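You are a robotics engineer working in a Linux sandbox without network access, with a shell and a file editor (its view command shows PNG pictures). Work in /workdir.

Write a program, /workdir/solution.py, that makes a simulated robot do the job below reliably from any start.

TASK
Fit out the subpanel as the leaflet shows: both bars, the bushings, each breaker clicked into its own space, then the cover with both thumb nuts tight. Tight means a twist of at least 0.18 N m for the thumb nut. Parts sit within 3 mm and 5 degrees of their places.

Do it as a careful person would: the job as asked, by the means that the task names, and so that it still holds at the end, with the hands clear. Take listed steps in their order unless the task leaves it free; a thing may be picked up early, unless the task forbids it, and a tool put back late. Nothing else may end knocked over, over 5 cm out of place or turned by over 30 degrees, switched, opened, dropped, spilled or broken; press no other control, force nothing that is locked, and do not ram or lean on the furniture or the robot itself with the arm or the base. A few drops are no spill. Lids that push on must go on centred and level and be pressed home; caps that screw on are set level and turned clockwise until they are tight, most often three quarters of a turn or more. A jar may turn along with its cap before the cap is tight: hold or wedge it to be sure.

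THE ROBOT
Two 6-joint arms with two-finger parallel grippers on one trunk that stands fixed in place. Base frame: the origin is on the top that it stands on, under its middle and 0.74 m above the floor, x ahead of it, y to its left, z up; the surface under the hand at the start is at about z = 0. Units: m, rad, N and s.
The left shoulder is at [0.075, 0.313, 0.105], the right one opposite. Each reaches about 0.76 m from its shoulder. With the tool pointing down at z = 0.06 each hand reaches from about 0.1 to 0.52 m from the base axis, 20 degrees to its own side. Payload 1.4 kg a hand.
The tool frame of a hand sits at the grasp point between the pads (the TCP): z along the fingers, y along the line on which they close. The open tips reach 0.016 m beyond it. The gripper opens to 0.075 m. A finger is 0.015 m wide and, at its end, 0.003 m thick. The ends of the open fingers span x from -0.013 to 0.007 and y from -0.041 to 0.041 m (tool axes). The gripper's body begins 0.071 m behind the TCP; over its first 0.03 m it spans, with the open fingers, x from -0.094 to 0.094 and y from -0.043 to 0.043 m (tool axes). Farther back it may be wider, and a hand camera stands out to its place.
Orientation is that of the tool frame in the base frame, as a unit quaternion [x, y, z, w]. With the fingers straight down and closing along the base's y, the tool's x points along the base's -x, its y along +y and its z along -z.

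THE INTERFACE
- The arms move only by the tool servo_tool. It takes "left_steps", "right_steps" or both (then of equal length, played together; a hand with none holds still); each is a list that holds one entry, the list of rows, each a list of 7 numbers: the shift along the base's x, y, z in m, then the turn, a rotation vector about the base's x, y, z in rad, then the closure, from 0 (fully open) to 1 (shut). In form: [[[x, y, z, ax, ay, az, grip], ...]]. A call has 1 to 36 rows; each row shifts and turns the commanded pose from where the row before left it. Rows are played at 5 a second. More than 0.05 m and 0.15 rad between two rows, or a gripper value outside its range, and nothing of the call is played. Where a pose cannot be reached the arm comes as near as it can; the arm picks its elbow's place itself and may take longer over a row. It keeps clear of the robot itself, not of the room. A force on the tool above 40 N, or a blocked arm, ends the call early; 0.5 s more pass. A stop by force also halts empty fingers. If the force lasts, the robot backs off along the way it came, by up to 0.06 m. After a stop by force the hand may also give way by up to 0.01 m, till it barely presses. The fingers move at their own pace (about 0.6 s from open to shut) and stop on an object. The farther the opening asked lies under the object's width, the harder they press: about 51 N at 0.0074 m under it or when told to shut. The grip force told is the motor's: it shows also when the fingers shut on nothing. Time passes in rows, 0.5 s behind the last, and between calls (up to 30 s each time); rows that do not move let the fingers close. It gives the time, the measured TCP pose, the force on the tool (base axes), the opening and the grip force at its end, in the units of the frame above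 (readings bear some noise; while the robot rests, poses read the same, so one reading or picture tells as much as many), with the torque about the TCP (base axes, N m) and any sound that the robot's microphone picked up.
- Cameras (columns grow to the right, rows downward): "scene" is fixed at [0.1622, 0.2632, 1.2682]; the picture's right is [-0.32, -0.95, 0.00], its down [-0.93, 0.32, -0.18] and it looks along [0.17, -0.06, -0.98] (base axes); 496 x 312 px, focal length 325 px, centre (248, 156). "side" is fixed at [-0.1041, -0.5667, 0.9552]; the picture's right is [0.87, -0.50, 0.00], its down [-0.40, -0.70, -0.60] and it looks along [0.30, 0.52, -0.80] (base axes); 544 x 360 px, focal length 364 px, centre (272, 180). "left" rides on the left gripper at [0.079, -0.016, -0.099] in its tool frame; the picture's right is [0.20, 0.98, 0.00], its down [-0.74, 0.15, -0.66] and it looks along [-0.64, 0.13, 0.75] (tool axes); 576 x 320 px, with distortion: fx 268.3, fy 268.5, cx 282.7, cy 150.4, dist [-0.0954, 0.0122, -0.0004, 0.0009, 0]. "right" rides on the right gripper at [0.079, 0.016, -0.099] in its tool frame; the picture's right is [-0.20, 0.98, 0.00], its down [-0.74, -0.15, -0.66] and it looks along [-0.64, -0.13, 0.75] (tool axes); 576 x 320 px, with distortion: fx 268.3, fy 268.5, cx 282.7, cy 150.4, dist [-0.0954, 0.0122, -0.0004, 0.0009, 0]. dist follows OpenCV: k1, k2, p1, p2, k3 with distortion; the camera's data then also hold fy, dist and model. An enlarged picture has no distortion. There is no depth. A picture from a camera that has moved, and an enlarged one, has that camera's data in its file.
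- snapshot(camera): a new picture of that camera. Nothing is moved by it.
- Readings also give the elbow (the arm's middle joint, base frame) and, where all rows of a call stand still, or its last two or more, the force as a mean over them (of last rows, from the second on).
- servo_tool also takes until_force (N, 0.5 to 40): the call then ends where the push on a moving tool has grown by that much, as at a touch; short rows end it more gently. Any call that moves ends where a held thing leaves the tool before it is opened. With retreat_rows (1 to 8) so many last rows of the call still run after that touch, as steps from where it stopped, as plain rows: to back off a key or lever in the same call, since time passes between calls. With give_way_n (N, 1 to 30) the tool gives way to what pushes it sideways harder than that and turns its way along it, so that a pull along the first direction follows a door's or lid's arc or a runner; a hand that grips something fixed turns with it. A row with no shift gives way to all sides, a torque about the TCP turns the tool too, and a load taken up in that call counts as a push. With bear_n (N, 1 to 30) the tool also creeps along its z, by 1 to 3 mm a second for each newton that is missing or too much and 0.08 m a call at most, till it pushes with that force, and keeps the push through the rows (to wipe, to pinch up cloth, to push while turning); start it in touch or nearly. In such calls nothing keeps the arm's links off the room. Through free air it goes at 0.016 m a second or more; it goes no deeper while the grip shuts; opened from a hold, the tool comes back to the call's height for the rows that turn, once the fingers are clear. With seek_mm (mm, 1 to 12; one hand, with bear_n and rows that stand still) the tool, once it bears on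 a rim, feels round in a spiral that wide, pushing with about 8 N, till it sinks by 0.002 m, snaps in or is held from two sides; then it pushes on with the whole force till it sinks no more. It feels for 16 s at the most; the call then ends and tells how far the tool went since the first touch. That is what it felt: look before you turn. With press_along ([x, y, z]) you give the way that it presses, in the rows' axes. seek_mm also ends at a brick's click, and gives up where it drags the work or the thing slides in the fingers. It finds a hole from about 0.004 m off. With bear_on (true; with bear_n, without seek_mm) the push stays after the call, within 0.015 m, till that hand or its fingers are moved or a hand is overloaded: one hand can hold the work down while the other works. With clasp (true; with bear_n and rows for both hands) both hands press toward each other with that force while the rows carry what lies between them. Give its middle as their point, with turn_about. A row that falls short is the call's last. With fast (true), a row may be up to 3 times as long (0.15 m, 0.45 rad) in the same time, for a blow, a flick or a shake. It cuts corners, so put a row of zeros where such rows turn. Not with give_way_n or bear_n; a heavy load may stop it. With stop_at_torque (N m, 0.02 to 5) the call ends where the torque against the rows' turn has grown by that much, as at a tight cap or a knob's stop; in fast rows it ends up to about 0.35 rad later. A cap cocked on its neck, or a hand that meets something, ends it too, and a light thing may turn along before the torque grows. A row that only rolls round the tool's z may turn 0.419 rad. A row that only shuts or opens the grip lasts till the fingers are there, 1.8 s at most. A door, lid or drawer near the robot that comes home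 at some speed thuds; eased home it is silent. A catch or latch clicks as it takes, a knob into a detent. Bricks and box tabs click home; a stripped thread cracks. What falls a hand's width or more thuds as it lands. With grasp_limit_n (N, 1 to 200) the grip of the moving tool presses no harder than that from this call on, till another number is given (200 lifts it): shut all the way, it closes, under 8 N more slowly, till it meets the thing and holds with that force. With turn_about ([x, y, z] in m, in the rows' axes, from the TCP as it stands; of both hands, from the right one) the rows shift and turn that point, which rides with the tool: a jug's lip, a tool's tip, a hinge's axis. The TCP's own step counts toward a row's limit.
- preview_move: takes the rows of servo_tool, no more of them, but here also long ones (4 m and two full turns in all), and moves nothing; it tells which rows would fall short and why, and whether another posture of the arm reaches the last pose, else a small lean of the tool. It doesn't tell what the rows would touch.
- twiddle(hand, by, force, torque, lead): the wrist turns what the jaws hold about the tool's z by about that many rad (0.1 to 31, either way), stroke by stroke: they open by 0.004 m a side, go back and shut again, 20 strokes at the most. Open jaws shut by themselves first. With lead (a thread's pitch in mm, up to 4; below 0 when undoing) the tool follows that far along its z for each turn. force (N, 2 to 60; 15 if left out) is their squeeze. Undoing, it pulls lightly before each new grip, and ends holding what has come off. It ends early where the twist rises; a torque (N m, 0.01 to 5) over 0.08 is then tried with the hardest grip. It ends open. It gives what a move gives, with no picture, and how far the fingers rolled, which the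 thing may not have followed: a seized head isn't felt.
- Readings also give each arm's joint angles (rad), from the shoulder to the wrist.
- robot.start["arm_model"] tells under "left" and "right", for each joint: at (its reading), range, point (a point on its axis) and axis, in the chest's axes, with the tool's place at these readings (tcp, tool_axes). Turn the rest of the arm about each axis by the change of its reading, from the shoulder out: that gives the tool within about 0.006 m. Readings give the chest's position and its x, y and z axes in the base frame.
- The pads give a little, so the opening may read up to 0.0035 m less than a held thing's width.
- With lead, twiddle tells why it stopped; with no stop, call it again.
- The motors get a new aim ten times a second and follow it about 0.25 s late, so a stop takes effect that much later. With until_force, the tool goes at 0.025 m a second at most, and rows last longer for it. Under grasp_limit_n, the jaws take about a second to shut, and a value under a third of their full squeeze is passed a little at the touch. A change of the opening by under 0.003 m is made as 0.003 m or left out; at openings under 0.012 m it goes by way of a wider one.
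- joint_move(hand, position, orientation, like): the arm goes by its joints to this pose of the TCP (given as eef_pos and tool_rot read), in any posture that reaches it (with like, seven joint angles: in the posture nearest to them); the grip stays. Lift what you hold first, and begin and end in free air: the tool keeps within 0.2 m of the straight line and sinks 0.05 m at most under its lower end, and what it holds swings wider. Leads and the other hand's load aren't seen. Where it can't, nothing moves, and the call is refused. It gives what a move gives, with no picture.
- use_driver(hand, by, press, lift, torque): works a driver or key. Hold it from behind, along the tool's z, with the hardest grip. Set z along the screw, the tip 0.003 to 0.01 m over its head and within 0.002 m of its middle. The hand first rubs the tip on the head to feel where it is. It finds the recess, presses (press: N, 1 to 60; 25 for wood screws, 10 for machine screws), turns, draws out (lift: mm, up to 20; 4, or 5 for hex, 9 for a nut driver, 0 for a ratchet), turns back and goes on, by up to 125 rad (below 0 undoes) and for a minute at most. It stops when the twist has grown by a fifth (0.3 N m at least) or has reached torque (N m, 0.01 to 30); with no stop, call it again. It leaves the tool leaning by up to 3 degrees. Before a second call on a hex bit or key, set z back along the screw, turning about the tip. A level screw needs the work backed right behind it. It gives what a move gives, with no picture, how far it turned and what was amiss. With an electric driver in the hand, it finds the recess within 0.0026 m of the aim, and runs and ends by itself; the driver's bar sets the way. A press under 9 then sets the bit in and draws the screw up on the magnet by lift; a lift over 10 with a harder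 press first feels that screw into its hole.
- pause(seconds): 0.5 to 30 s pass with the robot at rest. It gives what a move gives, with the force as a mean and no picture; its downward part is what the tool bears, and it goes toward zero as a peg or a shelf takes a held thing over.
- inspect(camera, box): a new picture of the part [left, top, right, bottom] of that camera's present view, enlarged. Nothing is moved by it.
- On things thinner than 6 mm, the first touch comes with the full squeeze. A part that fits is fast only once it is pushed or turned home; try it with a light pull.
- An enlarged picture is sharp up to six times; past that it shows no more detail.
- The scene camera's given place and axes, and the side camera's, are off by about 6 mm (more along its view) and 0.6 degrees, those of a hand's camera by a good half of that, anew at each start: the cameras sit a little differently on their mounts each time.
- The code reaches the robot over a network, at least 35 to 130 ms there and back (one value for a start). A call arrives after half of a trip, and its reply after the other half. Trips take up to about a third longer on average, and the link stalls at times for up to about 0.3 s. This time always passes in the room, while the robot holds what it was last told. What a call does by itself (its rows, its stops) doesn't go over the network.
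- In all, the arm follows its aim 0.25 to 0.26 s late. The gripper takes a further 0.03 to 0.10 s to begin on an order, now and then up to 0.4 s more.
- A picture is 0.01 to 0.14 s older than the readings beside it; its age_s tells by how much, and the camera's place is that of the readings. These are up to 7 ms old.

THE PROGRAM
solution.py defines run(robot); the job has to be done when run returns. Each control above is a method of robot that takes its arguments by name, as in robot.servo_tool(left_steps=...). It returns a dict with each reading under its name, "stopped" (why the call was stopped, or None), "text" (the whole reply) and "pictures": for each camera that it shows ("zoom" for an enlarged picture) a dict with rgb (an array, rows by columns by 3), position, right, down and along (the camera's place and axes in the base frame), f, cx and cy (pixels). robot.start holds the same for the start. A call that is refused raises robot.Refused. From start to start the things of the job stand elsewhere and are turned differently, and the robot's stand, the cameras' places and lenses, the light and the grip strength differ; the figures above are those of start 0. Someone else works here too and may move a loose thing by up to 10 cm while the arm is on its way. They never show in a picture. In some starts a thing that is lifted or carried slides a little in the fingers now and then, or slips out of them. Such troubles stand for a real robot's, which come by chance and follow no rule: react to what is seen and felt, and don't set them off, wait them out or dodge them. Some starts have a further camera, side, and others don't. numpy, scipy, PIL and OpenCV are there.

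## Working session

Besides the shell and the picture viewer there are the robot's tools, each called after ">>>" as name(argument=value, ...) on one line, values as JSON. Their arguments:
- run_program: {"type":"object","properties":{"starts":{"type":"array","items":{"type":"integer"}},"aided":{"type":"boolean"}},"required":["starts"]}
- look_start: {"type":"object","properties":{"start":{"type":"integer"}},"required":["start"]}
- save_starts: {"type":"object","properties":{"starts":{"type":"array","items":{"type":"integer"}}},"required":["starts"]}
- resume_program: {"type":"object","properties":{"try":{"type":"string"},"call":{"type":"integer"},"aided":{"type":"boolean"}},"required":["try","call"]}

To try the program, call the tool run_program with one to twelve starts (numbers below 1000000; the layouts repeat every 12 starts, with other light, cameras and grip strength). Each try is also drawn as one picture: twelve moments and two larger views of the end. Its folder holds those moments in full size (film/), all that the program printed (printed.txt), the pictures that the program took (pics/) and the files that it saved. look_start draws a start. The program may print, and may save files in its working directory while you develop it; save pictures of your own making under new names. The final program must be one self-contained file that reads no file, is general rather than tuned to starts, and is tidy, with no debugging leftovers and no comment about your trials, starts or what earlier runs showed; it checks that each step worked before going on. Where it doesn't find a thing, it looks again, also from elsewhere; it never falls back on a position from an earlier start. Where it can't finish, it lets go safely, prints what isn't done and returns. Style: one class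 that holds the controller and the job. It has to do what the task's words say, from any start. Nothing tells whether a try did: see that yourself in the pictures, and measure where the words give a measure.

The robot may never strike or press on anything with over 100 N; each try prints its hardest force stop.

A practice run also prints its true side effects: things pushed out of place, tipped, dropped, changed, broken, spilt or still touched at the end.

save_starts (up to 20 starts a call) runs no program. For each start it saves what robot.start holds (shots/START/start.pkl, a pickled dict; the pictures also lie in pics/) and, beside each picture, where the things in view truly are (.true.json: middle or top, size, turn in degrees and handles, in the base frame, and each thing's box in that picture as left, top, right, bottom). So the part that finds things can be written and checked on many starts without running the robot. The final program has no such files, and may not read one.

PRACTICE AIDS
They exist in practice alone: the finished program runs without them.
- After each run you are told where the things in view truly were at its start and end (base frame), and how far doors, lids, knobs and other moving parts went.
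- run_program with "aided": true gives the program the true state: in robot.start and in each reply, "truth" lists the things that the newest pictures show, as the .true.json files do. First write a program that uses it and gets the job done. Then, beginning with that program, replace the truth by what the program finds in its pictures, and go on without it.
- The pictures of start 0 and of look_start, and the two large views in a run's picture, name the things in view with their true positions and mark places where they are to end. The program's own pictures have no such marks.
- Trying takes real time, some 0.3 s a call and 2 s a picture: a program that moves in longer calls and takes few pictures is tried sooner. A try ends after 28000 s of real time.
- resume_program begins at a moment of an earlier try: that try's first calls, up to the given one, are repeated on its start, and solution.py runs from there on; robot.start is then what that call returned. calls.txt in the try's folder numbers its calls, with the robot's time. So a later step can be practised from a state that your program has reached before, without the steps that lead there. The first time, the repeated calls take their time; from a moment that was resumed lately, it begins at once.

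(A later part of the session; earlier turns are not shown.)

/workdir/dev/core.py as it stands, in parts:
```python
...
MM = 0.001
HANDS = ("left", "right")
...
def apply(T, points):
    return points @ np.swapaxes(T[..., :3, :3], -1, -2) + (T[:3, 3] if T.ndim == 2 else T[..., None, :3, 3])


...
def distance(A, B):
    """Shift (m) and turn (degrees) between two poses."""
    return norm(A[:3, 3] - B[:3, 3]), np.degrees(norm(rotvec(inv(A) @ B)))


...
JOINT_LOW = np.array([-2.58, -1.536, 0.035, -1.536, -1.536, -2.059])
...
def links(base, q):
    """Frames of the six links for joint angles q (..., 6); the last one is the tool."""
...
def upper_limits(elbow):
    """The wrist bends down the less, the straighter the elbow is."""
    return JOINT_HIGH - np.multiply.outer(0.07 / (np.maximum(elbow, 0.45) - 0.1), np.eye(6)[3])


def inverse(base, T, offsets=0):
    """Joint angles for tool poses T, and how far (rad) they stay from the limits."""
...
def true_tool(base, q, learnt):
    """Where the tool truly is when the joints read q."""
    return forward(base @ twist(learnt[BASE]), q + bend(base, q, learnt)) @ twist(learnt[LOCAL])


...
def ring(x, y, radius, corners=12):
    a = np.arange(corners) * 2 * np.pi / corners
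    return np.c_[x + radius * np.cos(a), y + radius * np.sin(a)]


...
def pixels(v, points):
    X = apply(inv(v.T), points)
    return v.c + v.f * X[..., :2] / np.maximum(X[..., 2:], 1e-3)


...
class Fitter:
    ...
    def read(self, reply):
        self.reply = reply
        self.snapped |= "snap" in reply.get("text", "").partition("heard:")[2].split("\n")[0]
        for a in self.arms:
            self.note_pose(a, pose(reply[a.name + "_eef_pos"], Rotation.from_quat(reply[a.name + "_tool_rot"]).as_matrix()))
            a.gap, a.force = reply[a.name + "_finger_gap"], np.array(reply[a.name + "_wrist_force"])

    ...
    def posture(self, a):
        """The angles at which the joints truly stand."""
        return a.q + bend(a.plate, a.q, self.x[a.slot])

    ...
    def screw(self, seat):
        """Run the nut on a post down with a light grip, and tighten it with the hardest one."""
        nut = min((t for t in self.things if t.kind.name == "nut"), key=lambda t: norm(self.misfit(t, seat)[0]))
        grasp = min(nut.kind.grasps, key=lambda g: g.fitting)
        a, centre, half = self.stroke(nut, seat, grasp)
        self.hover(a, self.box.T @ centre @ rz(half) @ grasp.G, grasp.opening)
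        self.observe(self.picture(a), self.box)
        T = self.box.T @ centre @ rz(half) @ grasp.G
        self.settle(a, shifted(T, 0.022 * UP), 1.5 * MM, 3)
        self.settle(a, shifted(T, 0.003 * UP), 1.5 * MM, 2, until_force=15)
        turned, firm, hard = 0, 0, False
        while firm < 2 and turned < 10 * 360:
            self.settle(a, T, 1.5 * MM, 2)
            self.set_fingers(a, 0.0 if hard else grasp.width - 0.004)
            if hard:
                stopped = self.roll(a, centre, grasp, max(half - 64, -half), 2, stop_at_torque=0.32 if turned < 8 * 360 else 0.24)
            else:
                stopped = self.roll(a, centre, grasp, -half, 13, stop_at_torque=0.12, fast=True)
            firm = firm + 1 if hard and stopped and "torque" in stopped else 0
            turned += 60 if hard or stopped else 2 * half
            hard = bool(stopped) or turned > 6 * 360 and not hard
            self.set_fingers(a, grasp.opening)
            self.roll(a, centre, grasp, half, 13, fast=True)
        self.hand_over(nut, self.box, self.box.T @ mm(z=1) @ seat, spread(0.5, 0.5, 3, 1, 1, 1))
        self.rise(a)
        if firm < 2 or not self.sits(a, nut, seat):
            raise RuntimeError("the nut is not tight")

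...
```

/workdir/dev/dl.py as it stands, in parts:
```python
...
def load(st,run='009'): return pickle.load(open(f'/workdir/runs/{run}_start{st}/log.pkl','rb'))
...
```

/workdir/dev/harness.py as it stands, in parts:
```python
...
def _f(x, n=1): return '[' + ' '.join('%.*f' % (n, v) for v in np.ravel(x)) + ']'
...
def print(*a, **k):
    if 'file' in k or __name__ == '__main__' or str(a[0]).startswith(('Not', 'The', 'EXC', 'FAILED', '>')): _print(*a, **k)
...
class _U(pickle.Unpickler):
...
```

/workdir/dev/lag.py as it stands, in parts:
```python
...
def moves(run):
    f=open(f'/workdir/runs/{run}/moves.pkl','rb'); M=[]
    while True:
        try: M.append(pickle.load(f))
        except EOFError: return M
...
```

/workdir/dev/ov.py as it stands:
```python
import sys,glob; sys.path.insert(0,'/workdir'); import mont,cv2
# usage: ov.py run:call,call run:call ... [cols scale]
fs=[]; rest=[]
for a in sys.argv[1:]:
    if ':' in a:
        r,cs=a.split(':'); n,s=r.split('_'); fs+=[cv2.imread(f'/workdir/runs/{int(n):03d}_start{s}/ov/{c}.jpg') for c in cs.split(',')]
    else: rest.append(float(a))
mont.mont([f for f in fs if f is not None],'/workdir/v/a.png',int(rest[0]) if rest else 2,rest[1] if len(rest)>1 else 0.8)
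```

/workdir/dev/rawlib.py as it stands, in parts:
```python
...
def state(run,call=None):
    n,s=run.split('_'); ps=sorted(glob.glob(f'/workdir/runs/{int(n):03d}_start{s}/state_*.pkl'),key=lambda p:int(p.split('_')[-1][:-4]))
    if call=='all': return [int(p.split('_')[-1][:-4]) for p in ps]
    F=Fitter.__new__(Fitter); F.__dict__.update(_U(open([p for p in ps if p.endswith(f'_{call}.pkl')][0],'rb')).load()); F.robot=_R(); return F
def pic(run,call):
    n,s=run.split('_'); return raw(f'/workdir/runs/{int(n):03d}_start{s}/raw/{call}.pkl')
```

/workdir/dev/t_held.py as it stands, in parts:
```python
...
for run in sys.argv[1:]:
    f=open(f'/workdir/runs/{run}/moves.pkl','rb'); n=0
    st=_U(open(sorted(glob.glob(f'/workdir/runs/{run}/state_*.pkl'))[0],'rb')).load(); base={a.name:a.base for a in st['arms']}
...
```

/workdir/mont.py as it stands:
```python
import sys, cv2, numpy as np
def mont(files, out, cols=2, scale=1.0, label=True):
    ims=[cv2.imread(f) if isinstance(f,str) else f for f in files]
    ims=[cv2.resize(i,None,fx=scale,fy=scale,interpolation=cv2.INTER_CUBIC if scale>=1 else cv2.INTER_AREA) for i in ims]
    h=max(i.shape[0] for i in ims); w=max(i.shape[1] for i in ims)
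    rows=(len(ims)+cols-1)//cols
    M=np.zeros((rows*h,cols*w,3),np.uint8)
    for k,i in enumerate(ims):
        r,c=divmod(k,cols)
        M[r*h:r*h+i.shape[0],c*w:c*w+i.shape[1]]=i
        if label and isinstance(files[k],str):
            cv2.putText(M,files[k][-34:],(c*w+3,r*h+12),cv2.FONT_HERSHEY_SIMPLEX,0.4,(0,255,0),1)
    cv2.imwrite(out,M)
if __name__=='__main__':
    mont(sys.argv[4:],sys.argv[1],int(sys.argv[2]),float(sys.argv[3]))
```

View /workdir/v/a.png

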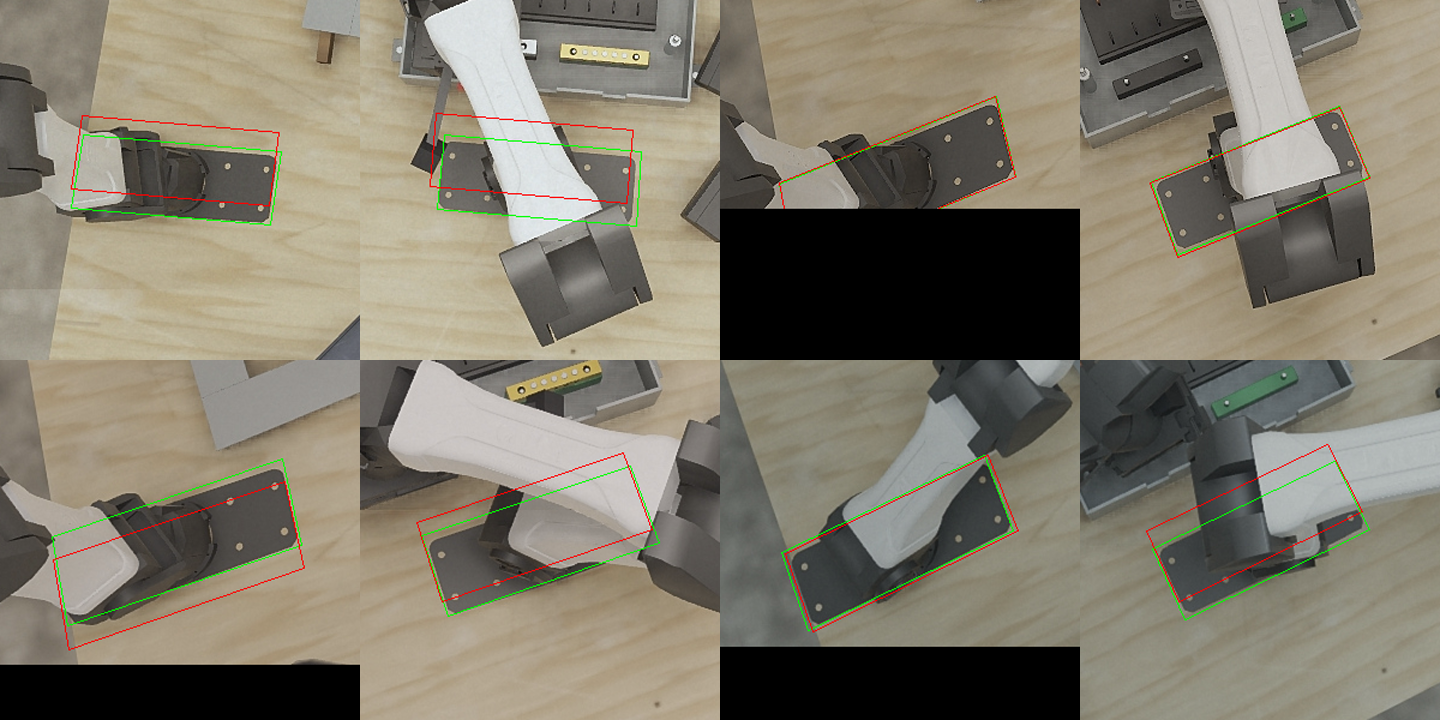

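```bash
cd /workdir/dev; cat > /tmp/a.py <<'E'
exec(open('/workdir/dev/rawlib.py').read())
for n in range(12):
    d=_U(open(f'/tmp/sv{n}.pkl','rb')).load(); print(n,_f(d['box'].T[:2,3]/MM,0),end='; ')
print()
ims=[]
for r,c in(('33_136',220),('33_141',189)):
    F=state(r,c); n,s=r.split('_'); cs=sorted(int(p.split('/')[-1][:-4]) for p in glob.glob(f'/workdir/runs/0{n}_start{s}/raw/*.pkl'))
    v=next(v for v in (pic(r,x) for x in cs if x>c) if v.d.source=='scene')
    for a in F.arms:
        im=v.rgb[...,::-1].copy(); im=(255*(im/255)**0.6).astype(np.uint8)
        for B,col in((a.plate,(0,255,0)),(a.base,(0,0,255))):
            fr=links(B,F.posture(a)); cv2.polylines(im,[pixels(v,np.array([f[:3,3] for f in fr])).astype(np.int32)],False,col,1)
            cv2.polylines(im,[pixels(v,apply(B,np.c_[ring(0,0,36,24),np.full(24,30)]*MM)).astype(np.int32)],True,col,1)
        u=pixels(v,a.plate[:3,3]).astype(int); im=np.pad(im,((200,200),(200,200),(0,0))); ims.append(im[u[1]+80:u[1]+320,u[0]+50:u[0]+350])
mont.mont(ims,'/workdir/v/a.png',2,2.2)
E
python3 /tmp/a.py; grep -h "CAL scene" ../runs/028*/log.txt ../runs/033*/log.txt | sed 's/.*box//' | cut -c1-20 | tr '\n' ' '
```

```text
0 [308 145]; 1 [295 156]; 2 [246 -305]; 3 [290 148]; 4 [247 -300]; 5 [300 -306]; 6 [251 -308]; 7 [302 -304]; 8 [297 340]; 9 [242 -307]; 10 [228 -291]; 11 [247 209]; 
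 [294.7 148.0 0.1][-  [296.2 150.2 0.1][-  [293.8 150.1 0.2][0  [294.6 -302.8 0.2][  [293.8 -304.7 0.1][  [297.3 352.1 0.2][-  [247.7 -299.1 0.1][  [244.6 -297.8 0.0][  [250.1 -303.3 0.1][  [243.5 -299.9 0.1][  [245.8 -300.2 0.1][  [241.9 199.8 0.1][- 
```

View /workdir/v/a.png

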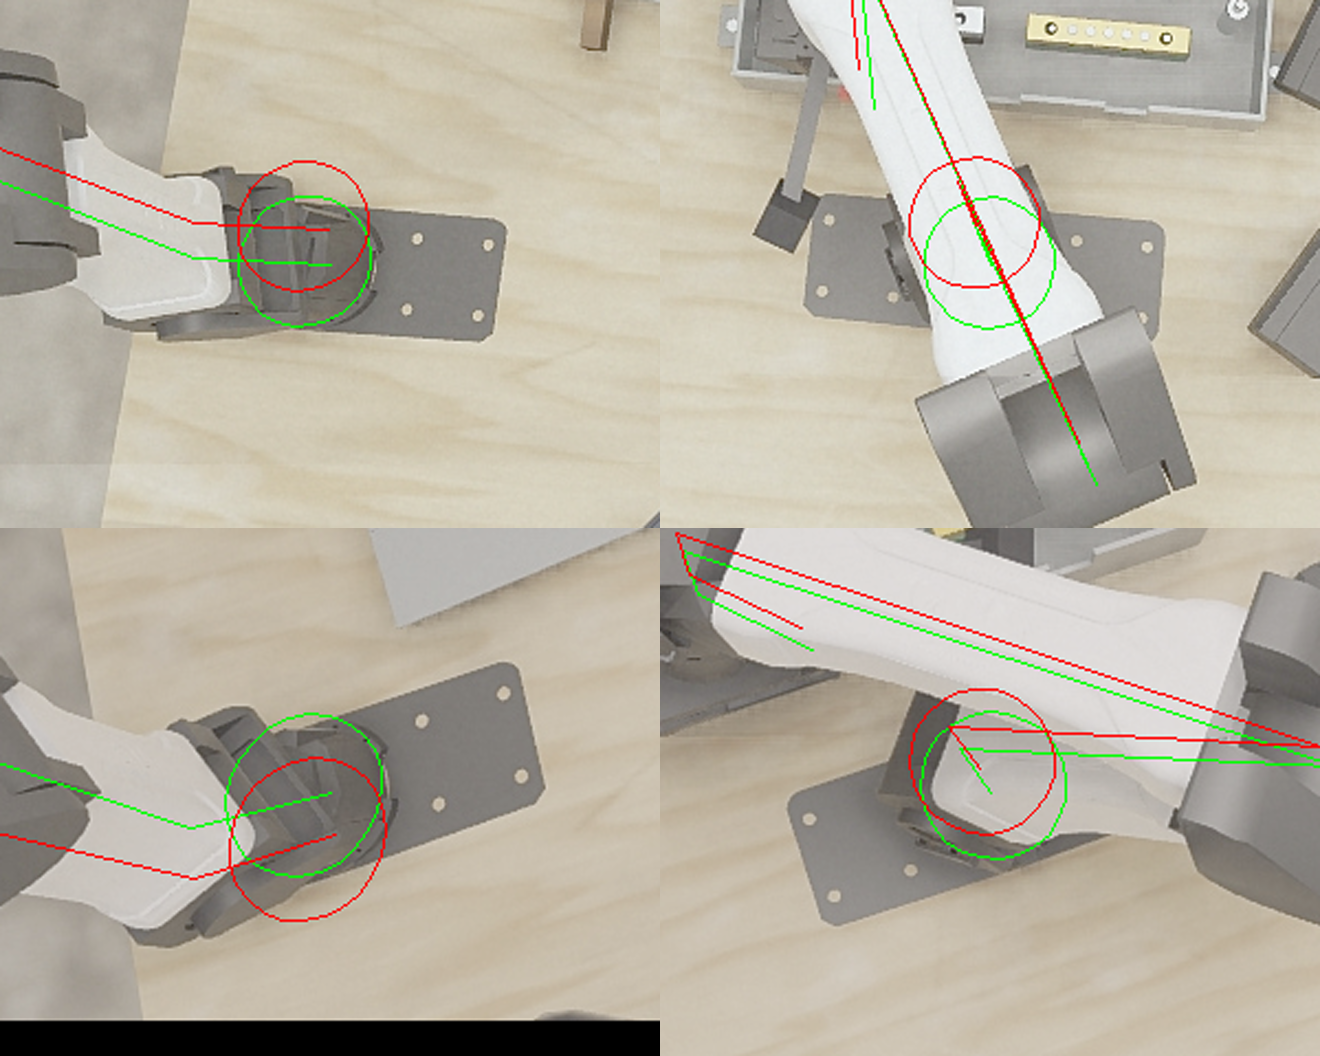

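```bash
cd /workdir/dev; cat > /tmp/a.py <<'E'
exec(open('/workdir/dev/rawlib.py').read())
rows=[]
for d in sorted(glob.glob('/workdir/runs/028*')+glob.glob('/workdir/runs/033*')):
    r=d.split('/')[-1].replace('start','').lstrip('0'); F=state(r,state(r,'all')[-1]); f=open(d+'/moves.pkl','rb'); n=0
    while True:
        try: name,r0,P,read,force,stop,o=pickle.load(f)
        except EOFError: break
        n+=1; a=F.arms[HANDS.index(name)]
        if stop or 'stop_at_torque' in o or 'fast' in o or n<18: continue
        q,m=inverse(a.plate,P[-1]); T=true_tool(a.plate,q,F.x[a.slot]); qp,mp=inverse(a.plate,T)
        rows.append((r,name[0],n,distance(read,P[-1])[0]/MM,force[2],q,qp,np.minimum(q-JOINT_LOW,upper_limits(q[2])-q),np.minimum(qp-JOINT_LOW,upper_limits(qp[2])-qp),(read-P[-1])[:3,3]/MM))
print(len(rows))
for x in rows:
    if x[3]>7 and abs(x[4])<25: print(*x[:3],_f(x[9],0),'F%.0f'%x[4],'read',_f(x[5],2),'phys',_f(x[6],2))
ok=[x for x in rows if x[3]<3]
print('min margins ok read',_f(np.min([x[7] for x in ok],0),3),'phys',_f(np.min([x[8] for x in ok],0),3))
for lo,hi in((0,.3),(.3,.45),(.45,.6),(.6,.8),(.8,1.1),(1.1,3)):
    for k,nm in((5,'read'),(6,'phys')):
        e=[x[3] for x in rows if lo<=x[k][2]<hi and abs(x[4])<10]; print(nm,lo,hi,len(e),_f(np.percentile(e,[50,90,100])) if e else '',end=' | ')
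    print()
E
python3 /tmp/a.py
```

```text
6845
28_108 l 30 [2 2 8] F12 read [0.14 0.96 0.83 0.99 -0.47 -1.00] phys [0.13 1.09 0.60 1.17 -0.45 -0.99]
28_108 l 34 [-7 1 -17] F-2 read [0.13 1.00 0.56 1.19 -0.48 -1.00] phys [0.13 1.17 0.24 1.41 -0.47 -0.98]
28_108 l 376 [-1 0 -10] F-3 read [-0.81 0.76 0.81 1.38 -0.08 0.76] phys [-0.79 0.84 0.70 1.50 -0.09 0.79]
28_108 l 446 [3 3 -7] F-5 read [0.84 0.61 1.29 1.28 0.04 -0.62] phys [0.82 0.66 1.23 1.37 0.08 -0.63]
28_108 l 463 [19 18 31] F1 read [-1.50 0.67 1.09 0.97 0.19 0.48] phys [-1.47 0.71 1.09 1.04 0.18 0.53]
28_108 l 464 [19 16 30] F0 read [-1.50 0.67 1.09 0.97 0.19 0.48] phys [-1.47 0.71 1.09 1.04 0.18 0.53]
28_108 l 467 [20 17 29] F0 read [-1.50 0.67 1.09 0.97 0.19 0.48] phys [-1.47 0.71 1.09 1.04 0.18 0.53]
28_108 l 468 [20 17 29] F1 read [-1.50 0.67 1.09 0.97 0.19 0.48] phys [-1.47 0.71 1.09 1.04 0.18 0.53]
28_108 l 469 [20 17 29] F1 read [-1.50 0.67 1.09 0.97 0.19 0.48] phys [-1.47 0.71 1.09 1.04 0.18 0.53]
28_111 r 859 [-0 0 9] F12 read [-0.09 0.88 0.84 0.81 0.04 0.14] phys [-0.08 0.89 0.82 0.82 0.04 0.06]
28_111 r 861 [-1 1 -9] F1 read [-1.90 -0.20 1.49 1.29 0.00 0.08] phys [-1.91 -0.20 1.50 1.30 -0.02 -0.00]
28_111 r 971 [2 -0 9] F10 read [-0.06 1.05 0.47 1.08 0.02 0.11] phys [-0.05 1.09 0.40 1.12 0.02 0.03]
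28_111 r 972 [21 -2 18] F10 read [-0.05 0.73 1.23 0.38 0.01 0.10] phys [-0.05 0.73 1.23 0.40 0.01 0.01]
28_111 r 973 [15 -2 20] F5 read [-0.05 0.73 1.23 0.38 0.01 0.10] phys [-0.05 0.73 1.23 0.40 0.01 0.01]
28_111 r 974 [14 -1 19] F5 read [-0.05 0.73 1.23 0.38 0.01 0.10] phys [-0.05 0.73 1.23 0.40 0.01 0.01]
28_111 r 975 [15 -2 20] F6 read [-0.05 0.73 1.23 0.38 0.01 0.10] phys [-0.05 0.73 1.23 0.40 0.01 0.01]
28_111 r 976 [14 -1 20] F7 read [-0.05 0.73 1.23 0.38 0.01 0.10] phys [-0.05 0.73 1.23 0.40 0.01 0.01]
28_111 r 977 [14 -2 19] F7 read [-0.05 0.73 1.23 0.38 0.01 0.10] phys [-0.05 0.73 1.23 0.40 0.01 0.01]
28_111 r 978 [12 -1 20] F6 read [-0.05 0.73 1.23 0.38 0.01 0.10] phys [-0.05 0.73 1.23 0.40 0.01 0.01]
28_111 r 979 [-12 3 -11] F9 read [-0.11 0.11 1.97 1.10 -0.74 -1.54] phys [-0.10 0.11 1.97 1.10 -0.73 -1.62]
28_111 l 1280 [3 4 -6] F-6 read [0.86 0.55 1.40 1.30 -0.02 0.03] phys [0.83 0.59 1.35 1.39 -0.01 0.03]
28_113 r 103 [-7 -1 4] F-1 read [-0.71 0.15 1.91 0.24 -0.32 -0.30] phys [-0.70 0.18 1.88 0.29 -0.33 -0.30]
28_113 r 304 [-2 2 -7] F-2 read [-1.30 0.65 1.40 0.29 0.31 0.22] phys [-1.29 0.67 1.37 0.36 0.30 0.23]
28_116 l 22 [2 2 7] F-0 read [0.80 1.02 0.80 0.48 -0.05 0.02] phys [0.79 1.14 0.60 0.64 -0.03 -0.01]
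28_116 r 132 [-1 12 7] F9 read [1.11 -0.18 2.49 1.01 -0.48 1.46] phys [1.11 -0.19 2.50 0.99 -0.49 1.47]
28_116 l 233 [-2 -1 24] F0 read [-1.69 0.18 2.19 1.08 -0.78 1.06] phys [-1.62 0.17 2.24 1.07 -0.79 1.12]
28_116 l 235 [-0 1 30] F-0 read [-1.69 0.18 2.19 1.08 -0.78 1.06] phys [-1.62 0.17 2.23 1.07 -0.79 1.12]
28_116 l 237 [-1 2 29] F0 read [-1.69 0.18 2.19 1.08 -0.78 1.06] phys [-1.62 0.17 2.24 1.07 -0.79 1.12]
28_116 l 239 [-1 1 29] F-0 read [-1.69 0.18 2.19 1.08 -0.78 1.06] phys [-1.62 0.17 2.23 1.07 -0.79 1.12]
28_116 l 241 [0 1 29] F-0 read [-1.69 0.18 2.19 1.08 -0.78 1.06] phys [-1.62 0.17 2.24 1.07 -0.79 1.12]
28_116 l 243 [-0 2 31] F-0 read [-1.69 0.18 2.19 1.08 -0.78 1.06] phys [-1.62 0.17 2.24 1.07 -0.79 1.12]
28_116 l 245 [-1 2 32] F0 read [-1.69 0.18 2.19 1.08 -0.78 1.05] phys [-1.62 0.17 2.23 1.07 -0.79 1.12]
28_116 l 247 [-0 1 28] F-1 read [-1.69 0.18 2.19 1.09 -0.78 1.05] phys [-1.62 0.17 2.23 1.07 -0.79 1.11]
28_116 l 249 [-1 1 27] F-1 read [-1.69 0.18 2.19 1.08 -0.78 1.05] phys [-1.62 0.17 2.23 1.07 -0.79 1.11]
28_116 l 251 [-1 1 30] F-0 read [-1.69 0.18 2.19 1.08 -0.78 1.06] phys [-1.62 0.16 2.24 1.07 -0.79 1.12]
28_116 l 252 [-0 -1 -8] F0 read [-1.74 -0.11 2.32 1.03 -0.84 1.35] phys [-1.66 -0.14 2.37 1.00 -0.84 1.44]
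28_116 l 253 [1 -0 27] F-1 read [-1.74 -0.03 2.40 0.87 -0.84 1.35] phys [-1.66 -0.06 2.45 0.84 -0.84 1.44]
28_116 l 255 [0 1 38] F-1 read [-1.74 -0.03 2.40 0.87 -0.84 1.35] phys [-1.66 -0.06 2.45 0.84 -0.84 1.44]
28_116 l 256 [-1 2 10] F0 read [-1.74 -0.11 2.32 1.02 -0.84 1.35] phys [-1.66 -0.14 2.37 1.00 -0.84 1.44]
28_116 l 257 [0 2 45] F-1 read [-1.74 -0.03 2.40 0.87 -0.84 1.35] phys [-1.66 -0.06 2.45 0.84 -0.84 1.44]
28_116 l 258 [-1 1 14] F-1 read [-1.74 -0.11 2.32 1.02 -0.84 1.35] phys [-1.66 -0.14 2.37 1.00 -0.84 1.44]
28_116 l 259 [-0 2 49] F-0 read [-1.74 -0.03 2.40 0.87 -0.84 1.35] phys [-1.66 -0.06 2.45 0.84 -0.84 1.44]
28_116 l 260 [-0 1 12] F-1 read [-1.74 -0.11 2.32 1.02 -0.84 1.35] phys [-1.66 -0.14 2.37 1.00 -0.84 1.44]
28_116 l 261 [0 2 47] F-0 read [-1.74 -0.03 2.40 0.87 -0.84 1.35] phys [-1.66 -0.06 2.45 0.84 -0.84 1.44]
28_116 l 262 [-1 1 15] F-1 read [-1.74 -0.11 2.32 1.02 -0.84 1.35] phys [-1.66 -0.14 2.37 1.00 -0.84 1.44]
28_116 l 263 [-0 2 50] F-0 read [-1.74 -0.03 2.40 0.87 -0.84 1.35] phys [-1.66 -0.06 2.46 0.84 -0.84 1.44]
28_116 l 264 [-1 1 13] F0 read [-1.74 -0.11 2.32 1.02 -0.84 1.35] phys [-1.66 -0.14 2.37 1.00 -0.84 1.44]
28_116 l 265 [-0 1 48] F-0 read [-1.74 -0.03 2.40 0.87 -0.84 1.34] phys [-1.66 -0.06 2.45 0.84 -0.84 1.44]
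28_116 l 266 [-1 1 14] F0 read [-1.74 -0.11 2.32 1.02 -0.84 1.35] phys [-1.66 -0.14 2.37 1.00 -0.84 1.44]
28_116 l 267 [-1 2 49] F0 read [-1.74 -0.03 2.40 0.87 -0.84 1.35] phys [-1.66 -0.06 2.46 0.84 -0.84 1.44]
28_116 l 268 [-2 2 16] F-2 read [-1.74 -0.11 2.32 1.02 -0.84 1.35] phys [-1.66 -0.14 2.37 1.00 -0.84 1.44]
28_116 l 269 [-2 -0 16] F0 read [-1.74 -0.11 2.32 1.02 -0.84 1.35] phys [-1.66 -0.14 2.37 1.00 -0.84 1.44]
28_116 l 270 [-2 -1 16] F-1 read [-1.74 -0.11 2.32 1.02 -0.84 1.35] phys [-1.66 -0.14 2.37 1.00 -0.84 1.44]
28_116 l 271 [-1 -0 12] F-3 read [-1.74 -0.11 2.32 1.02 -0.84 1.35] phys [-1.66 -0.14 2.37 1.00 -0.84 1.44]
28_116 l 272 [-0 -0 47] F-2 read [-1.74 -0.03 2.40 0.87 -0.84 1.34] phys [-1.66 -0.05 2.45 0.84 -0.84 1.43]
28_116 l 273 [-2 -0 15] F-0 read [-1.74 -0.11 2.32 1.02 -0.84 1.35] phys [-1.66 -0.14 2.37 1.00 -0.84 1.44]
28_116 l 274 [-1 -0 50] F-0 read [-1.74 -0.03 2.40 0.87 -0.84 1.35] phys [-1.66 -0.06 2.46 0.84 -0.84 1.44]
28_116 l 275 [-1 -0 15] F-0 read [-1.74 -0.11 2.32 1.02 -0.84 1.35] phys [-1.66 -0.14 2.37 1.00 -0.84 1.44]
28_116 l 276 [-1 0 50] F-0 read [-1.74 -0.03 2.40 0.87 -0.84 1.35] phys [-1.66 -0.06 2.46 0.84 -0.84 1.44]
28_116 l 277 [-2 0 18] F-1 read [-1.74 -0.11 2.32 1.02 -0.84 1.35] phys [-1.66 -0.14 2.37 1.00 -0.84 1.44]
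28_116 l 278 [-3 -0 20] F-1 read [-1.74 -0.11 2.32 1.02 -0.84 1.35] phys [-1.66 -0.14 2.37 1.00 -0.84 1.44]
28_116 l 279 [-2 -0 15] F-1 read [-1.74 -0.11 2.32 1.02 -0.84 1.35] phys [-1.66 -0.14 2.37 1.00 -0.84 1.44]
28_116 l 280 [-2 0 17] F-1 read [-1.74 -0.11 2.32 1.02 -0.84 1.35] phys [-1.66 -0.14 2.37 1.00 -0.84 1.44]
28_116 l 281 [-2 2 18] F-0 read [-1.74 -0.11 2.32 1.02 -0.84 1.35] phys [-1.66 -0.14 2.37 1.00 -0.84 1.44]
28_116 l 282 [-3 0 20] F-1 read [-1.74 -0.11 2.32 1.02 -0.84 1.35] phys [-1.66 -0.14 2.37 1.00 -0.84 1.44]
28_116 l 283 [-2 1 19] F-0 read [-1.74 -0.11 2.32 1.02 -0.84 1.35] phys [-1.66 -0.14 2.37 1.00 -0.84 1.44]
28_116 l 284 [-2 1 17] F-1 read [-1.74 -0.11 2.32 1.02 -0.84 1.35] phys [-1.66 -0.14 2.37 1.00 -0.84 1.44]
28_116 l 285 [-3 0 18] F-1 read [-1.74 -0.11 2.32 1.02 -0.84 1.35] phys [-1.66 -0.14 2.37 1.00 -0.84 1.44]
28_116 l 286 [-3 0 18] F-0 read [-1.74 -0.11 2.32 1.02 -0.84 1.35] phys [-1.66 -0.14 2.37 1.00 -0.84 1.44]
28_116 l 287 [-3 1 19] F-1 read [-1.74 -0.11 2.32 1.02 -0.84 1.35] phys [-1.66 -0.14 2.37 1.00 -0.84 1.44]
28_116 l 288 [-3 1 18] F-1 read [-1.74 -0.11 2.32 1.02 -0.84 1.35] phys [-1.66 -0.14 2.37 1.00 -0.84 1.44]
28_116 l 289 [-3 0 17] F-0 read [-1.74 -0.11 2.32 1.02 -0.84 1.35] phys [-1.66 -0.14 2.37 1.00 -0.84 1.44]
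28_116 l 290 [-3 1 18] F0 read [-1.74 -0.11 2.32 1.02 -0.84 1.35] phys [-1.66 -0.14 2.37 1.00 -0.84 1.44]
28_116 l 291 [-3 1 18] F-1 read [-1.74 -0.11 2.32 1.02 -0.84 1.35] phys [-1.66 -0.14 2.37 1.00 -0.84 1.44]
28_116 l 292 [-3 -0 18] F-0 read [-1.74 -0.11 2.32 1.02 -0.84 1.35] phys [-1.66 -0.14 2.37 1.00 -0.84 1.44]
28_116 l 293 [-3 -1 18] F0 read [-1.74 -0.11 2.32 1.02 -0.84 1.35] phys [-1.66 -0.14 2.37 1.00 -0.84 1.44]
28_116 l 294 [-2 -0 15] F-1 read [-1.74 -0.11 2.32 1.02 -0.84 1.35] phys [-1.66 -0.14 2.37 1.00 -0.84 1.44]
28_116 l 295 [-2 1 15] F0 read [-1.74 -0.11 2.32 1.02 -0.84 1.35] phys [-1.66 -0.14 2.37 1.00 -0.84 1.44]
28_116 l 296 [-2 0 16] F0 read [-1.74 -0.11 2.32 1.02 -0.84 1.35] phys [-1.66 -0.14 2.37 1.00 -0.84 1.44]
28_116 l 297 [-1 -0 15] F0 read [-1.74 -0.11 2.32 1.02 -0.84 1.35] phys [-1.66 -0.14 2.37 1.00 -0.84 1.44]
28_116 l 298 [-3 -0 19] F-1 read [-1.74 -0.11 2.32 1.02 -0.84 1.35] phys [-1.66 -0.14 2.37 1.00 -0.84 1.44]
28_116 l 299 [-3 -0 19] F-1 read [-1.74 -0.11 2.32 1.02 -0.84 1.35] phys [-1.66 -0.14 2.37 1.00 -0.84 1.44]
28_116 l 300 [-3 1 20] F-0 read [-1.74 -0.11 2.32 1.02 -0.84 1.35] phys [-1.66 -0.14 2.37 1.00 -0.84 1.44]
28_116 l 301 [-3 1 17] F-2 read [-1.74 -0.11 2.32 1.02 -0.84 1.35] phys [-1.66 -0.14 2.37 1.00 -0.84 1.44]
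28_116 l 302 [-3 -0 16] F-0 read [-1.74 -0.11 2.32 1.02 -0.84 1.35] phys [-1.66 -0.14 2.37 1.00 -0.84 1.44]
28_116 l 303 [-3 -0 16] F-0 read [-1.74 -0.11 2.32 1.02 -0.84 1.35] phys [-1.66 -0.14 2.37 1.00 -0.84 1.44]
28_116 l 304 [-2 -0 16] F-1 read [-1.74 -0.11 2.32 1.02 -0.84 1.35] phys [-1.66 -0.14 2.37 1.00 -0.84 1.44]
28_116 l 305 [-2 0 17] F-1 read [-1.74 -0.11 2.32 1.02 -0.84 1.35] phys [-1.66 -0.14 2.37 1.00 -0.84 1.44]
28_116 l 306 [-3 -1 19] F-1 read [-1.74 -0.11 2.32 1.02 -0.84 1.35] phys [-1.66 -0.14 2.37 1.00 -0.84 1.44]
28_116 l 307 [-2 -1 15] F-1 read [-1.74 -0.11 2.32 1.02 -0.84 1.35] phys [-1.66 -0.14 2.37 1.00 -0.84 1.44]
28_116 l 308 [-3 -1 19] F0 read [-1.74 -0.11 2.32 1.02 -0.84 1.35] phys [-1.66 -0.14 2.37 1.00 -0.84 1.44]
33_136 r 49 [3 3 8] F5 read [0.56 1.06 0.47 0.98 -0.00 -0.12] phys [0.56 1.20 0.24 1.17 0.02 -0.24]
33_136 r 231 [-2 -6 -5] F-3 read [-1.88 0.48 1.63 1.43 -0.12 0.33] phys [-1.83 0.46 1.73 1.46 -0.15 0.25]
33_136 r 233 [2 10 -1] F-0 read [-2.21 -0.73 2.56 0.59 -0.94 -0.76] phys [-2.14 -0.83 2.64 0.65 -0.89 -0.76]
33_138 r 122 [7 -5 8] F7 read [-0.98 0.82 1.14 1.13 -0.45 1.53] phys [-0.98 0.86 1.08 1.16 -0.48 1.51]
33_138 r 146 [1 3 -7] F-4 read [-0.44 0.55 1.54 0.94 0.55 -1.77] phys [-0.45 0.58 1.50 0.96 0.52 -1.79]
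33_141 r 52 [8 1 -8] F0 read [0.46 0.07 2.03 0.40 0.08 0.16] phys [0.44 0.11 2.00 0.45 0.07 0.15]
33_141 r 146 [2 4 -5] F-3 read [-1.64 -0.23 2.34 0.35 0.23 0.28] phys [-1.60 -0.22 2.36 0.41 0.23 0.32]
33_142 r 61 [-0 -2 -7] F-2 read [0.66 0.67 1.34 0.46 0.61 0.73] phys [0.63 0.71 1.30 0.52 0.59 0.77]
33_142 r 63 [3 2 20] F13 read [0.60 1.23 0.47 0.73 -1.02 -1.80] phys [0.58 1.35 0.24 0.95 -1.04 -1.78]
33_142 r 64 [4 -0 8] F-2 read [0.60 1.23 0.47 0.73 -1.02 -1.80] phys [0.58 1.35 0.24 0.95 -1.04 -1.78]
33_142 r 70 [-1 -2 -7] F-2 read [0.60 1.22 0.47 0.74 -1.01 -1.82] phys [0.58 1.35 0.24 0.96 -1.03 -1.80]
33_142 r 74 [-1 -2 -7] F-1 read [0.60 1.22 0.47 0.74 -1.01 -1.82] phys [0.58 1.35 0.24 0.95 -1.03 -1.80]
33_142 r 83 [-1 -2 -7] F-1 read [0.60 1.22 0.47 0.74 -1.01 -1.82] phys [0.58 1.35 0.24 0.95 -1.03 -1.80]
33_142 r 101 [-3 -2 -8] F-1 read [0.60 1.22 0.47 0.74 -1.01 -1.82] phys [0.58 1.35 0.24 0.95 -1.03 -1.80]
33_142 r 103 [-2 -2 -7] F-2 read [0.60 1.22 0.47 0.74 -1.01 -1.82] phys [0.58 1.35 0.24 0.95 -1.03 -1.80]
min margins ok read [0.056 0.811 0.315 0.006 0.393 0.052] phys [0.055 0.709 0.205 -0.188 0.367 0.060]
read 0 0.3 0  | phys 0 0.3 62 [3.6 7.1 18.4] | 
read 0.3 0.45 0  | phys 0.3 0.45 11 [1.5 4.4 5.2] | 
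read 0.45 0.6 80 [2.9 6.8 18.4] | phys 0.45 0.6 18 [2.6 4.6 7.4] | 
read 0.6 0.8 77 [1.7 3.7 7.4] | phys 0.6 0.8 116 [1.7 3.8 9.9] | 
read 0.8 1.1 411 [2.0 4.2 40.1] | phys 0.8 1.1 449 [1.8 4.0 40.1] | 
read 1.1 3 6049 [1.1 3.0 49.8] | phys 1.1 3 5961 [1.1 3.0 49.8] | 
```

```bash
cd /workdir; grep -v "obs " runs/033_start138/log.txt | awk '$1>=246 && $1<=258' | cut -c1-150; grep -v "obs " runs/033_start141/log.txt | awk '$1>=104 && $1<=115' | cut -c1-150;  awk '$1>=108 && $1<=117' runs/033_start136/log.txt | grep -v "obs [^g]" | cut -c1-150; grep -h "in hand vs" runs/033*/log.txt | awk '{gsub(/[][]/," "); m=0; for(i=10;i<=12;i++) if($i*$i>m) m=$i*$i; if(m>16) print}'
```

```text
 251   304 PIC scene f 831
 251   304 TAKE orange breaker right axis 2 odd lean 28 [404 -610 25]
 252   312   mv r 24 [423.2 -628.3 81.6] miss [-0.8 2.0 -0.0][-0.3 -0.0 0.3] F [-2 4 -1] gap 42.0    
 253   314   mv r 1 [423.3 -628.1 82.0] miss [0.1 0.2 0.4][-0.1 -0.0 0.1] F [0 0 -0] gap 70.0    
 254   314 PIC right f 228
 255   314 PIC right f 451
 256   316   mv r 2 [422.1 -631.1 58.6] miss [-1.2 -1.1 -0.1][0.5 -0.0 0.2] F [-1 2 1] gap 70.0  {'until_force': 22}  
 257   317   mv r 2 [429.9 -635.0 50.2] miss [6.8 -5.1 7.7][-1.1 -3.0 -0.2] F [0 -4 7] gap 70.3  {'until_force': 20}  
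 257   317 !! TROUBLE fitting the orange breaker RuntimeError('the right hand was held up: None')
 257   317 RECOVER
 104   142   mv r 2 [563.4 4.4 53.7] miss [-0.6 -0.5 1.2][-0.0 0.1 0.0] F [-3 -3 -3] gap 13.1    
 105   142 PIC right f 403
 105   142   in hand vs grasp [-0.0 3.4 1.5][13.6 2.0 8.6]
 105   142 PUT [420 -141 0]
 106   146   mv r 14 [412.9 -142.2 66.2] miss [-3.6 -0.3 -1.6][-0.3 0.6 0.4] F [0 -0 0] gap 13.1    
 107   146 PIC right f 228
 108   146 PIC right f 406
 109   148   mv r 3 [415.4 -142.6 33.6] miss [-0.8 -0.7 0.8][-0.0 0.3 0.2] F [-0 0 0] gap 13.1    
 110   149   mv r 1 [415.7 -141.4 28.8] miss [-0.5 0.4 3.0][-0.1 0.2 0.1] F [2 -2 17] gap 13.1    
 111   150   mv r 1 [415.5 -141.0 28.0] miss [-0.7 0.7 2.2][0.7 0.3 0.2] F [3 -3 28] gap 13.1    
 112   150   mv r 2 [412.9 -141.9 22.1] miss [-3.3 -0.1 0.2][0.3 0.8 0.3] F [2 -4 36] gap 13.1    
 113   152   mv r 1 [413.2 -141.2 22.7] miss [0.0 0.6 0.2][-0.1 0.1 0.1] F [1 -6 34] gap 29.0    
 114   153   mv r 3 [421.8 -139.9 59.4] miss [8.3 1.5 -7.7][-0.7 -2.3 -0.7] F [1 0 0] gap 29.0    
 114   153   TEXT [0.466 0.087 2.059 0.320 0.117 0.163] [0.466 0.086 0.000 2.059 0.319 1.686 0.162] ["right joints allow a turn about the tool's z of:
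 114   153 !! TROUBLE fitting the ground bar RuntimeError('the right hand was held up: None')
 114   153 RECOVER
 111   159 PIC scene f 1027
 111   159   obs grba T True n371 m0.87 s0 [0.1 0.0 -0.2][0.0 0.1 -0.0] j2.10 sh1.00 true-err [-1 3 1] tilt 0
 111   159 TAKE ground bar right axis 1 odd lean 29 [572 4 -0]
 113   172   mv l 41 [-12.5 565.9 251.6] miss [0.8 1.1 -2.2][-0.6 -0.1 -0.2] F [0 0 -0] gap 24.1    
 114   173   mv r 1 [-11.1 -551.8 254.2] miss [-0.3 0.2 -0.3][0.1 0.0 -0.1] F [1 -0 -2] gap 25.3    
 116   184   mv r 45 [576.2 11.6 74.2] miss [3.2 2.9 7.6][1.2 -1.8 0.1] F [-5 -1 5] gap 25.3    
 116   184   TEXT [0.566 1.022 0.538 0.922 -0.003 -0.126] [0.565 1.018 0.000 0.545 0.918 1.569 -0.127] ["right joints allow a turn about the tool's z 
 117   184 PIC right f 228
 117   184   obs grba T False n345 m0.24 s31 [12.8 -8.9 19.3][0.8 -1.7 -2.1] j0.45 sh0.97 true-err [-1 3 1] tilt 0
 117   184 !! TROUBLE fitting the ground bar RuntimeError('the ground bar is not where it was')
 117   184 RECOVER
  70   142   in hand vs grasp  -4.2 -3.4 1.6  -10.6 16.4 6.6 
 151   224   in hand vs grasp  0.7 2.8 0.7  12.8 0.7 0.4 
 881  1065   in hand vs grasp  -0.7 -0.0 -3.6  -0.0 9.9 0.0 
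 105   142   in hand vs grasp  -0.0 3.4 1.5  13.6 2.0 8.6 
 168   280   in hand vs grasp  -1.1 0.6 3.1  7.6 14.1 11.6 
```

```bash
cd /workdir; awk '$1>=117 && $1<=153' runs/033_start136/log.txt | grep -v "obs [^g]" | cut -c1-150; python3 dev/ov.py 33_136:117 33_141:105,108 33_134:70 2 0.8
```

```text
 117   184 PIC right f 228
 117   184   obs grba T False n345 m0.24 s31 [12.8 -8.9 19.3][0.8 -1.7 -2.1] j0.45 sh0.97 true-err [-1 3 1] tilt 0
 117   184 !! TROUBLE fitting the ground bar RuntimeError('the ground bar is not where it was')
 117   184 RECOVER
 126   184 PIC scene f 1027
 127   190   mv l 5 [-12.8 564.8 253.1] miss [0.7 -0.0 -0.6][-0.2 0.0 0.1] F [0 1 -0] gap 24.1    
 129   201   mv r 45 [-12.0 -547.0 250.4] miss [-0.7 3.4 -3.4][0.9 -0.5 0.6] F [0 -2 0] gap 25.3    
 138   201 PIC scene f 1027
 138   201   obs grba T True n371 m0.87 s0 [0.1 0.1 -0.2][0.0 0.1 0.0] j2.09 sh1.00 true-err [-1 3 1] tilt 0
 138   201 TAKE ground bar right axis 1 odd lean 42 [572 4 -0]
 140   215   mv r 45 [578.8 15.0 69.6] miss [-1.4 -2.5 4.2][0.1 -0.0 -0.3] F [2 1 1] gap 25.3    
 141   216   mv r 1 [578.7 15.0 69.5] miss [-0.1 0.0 -0.1][0.0 -0.0 0.0] F [0 0 1] gap 25.3    
 142   216 PIC right f 228
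 142   216   obs grba T True n261 m0.79 s1 [0.9 2.5 -1.5][-0.2 0.1 -0.3] j1.79 sh0.53 true-err [-1 4 1] tilt 0
 143   216 PIC right f 411
 143   216   obs grba T True n239 m0.72 s0 [1.2 0.7 -0.9][-0.0 0.1 0.0]  true-err [-0 4 1] tilt 0
 144   218   mv r 3 [580.5 17.3 41.8] miss [-0.2 -0.7 -0.5][0.0 -0.2 0.1] F [0 0 1] gap 25.3  {'until_force': 22}  
 145   219   mv r 2 [580.0 17.9 26.1] miss [-0.7 -0.1 -0.2][-0.0 -0.2 0.2] F [0 -0 1] gap 25.3  {'until_force': 20}  
 146   220   mv r 1 [580.7 18.1 18.2] miss [0.1 0.2 -2.2][-0.2 0.0 0.0] F [-3 -1 -0] gap 25.3    
 147   221   mv r 1 [580.8 17.9 19.0] miss [0.2 -0.0 -1.4][-0.2 0.0 0.0] F [-2 -1 -0] gap 25.3    
 148   222   mv r 1 [582.0 18.5 22.5] miss [1.1 0.5 3.6][0.1 -0.2 -0.1] F [-1 -1 0] gap 13.3    
 149   223   mv r 2 [579.6 16.8 45.4] miss [-1.8 -1.2 -6.6][-0.5 0.8 -0.0] F [0 -0 -2] gap 13.3    
 150   224   mv r 1 [581.5 17.6 50.7] miss [0.0 -0.5 -0.9][0.0 0.1 -0.1] F [4 2 -1] gap 13.3    
 151   224 PIC right f 335
 151   224   obs grba H True n237 m0.72 s4 [-2.4 2.4 -1.3][-7.2 -6.5 -8.7]  true-err [-1 5 2] tilt 8
 151   224   in hand vs grasp [0.7 2.8 0.7][12.8 0.7 0.4]
 151   224 PUT [420 -137 0]
 152   229   mv r 18 [432.3 -138.2 68.7] miss [-3.1 -1.4 2.4][-0.4 -0.3 -0.6] F [1 -0 -0] gap 13.3    
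 153   229 PIC right f 228
```

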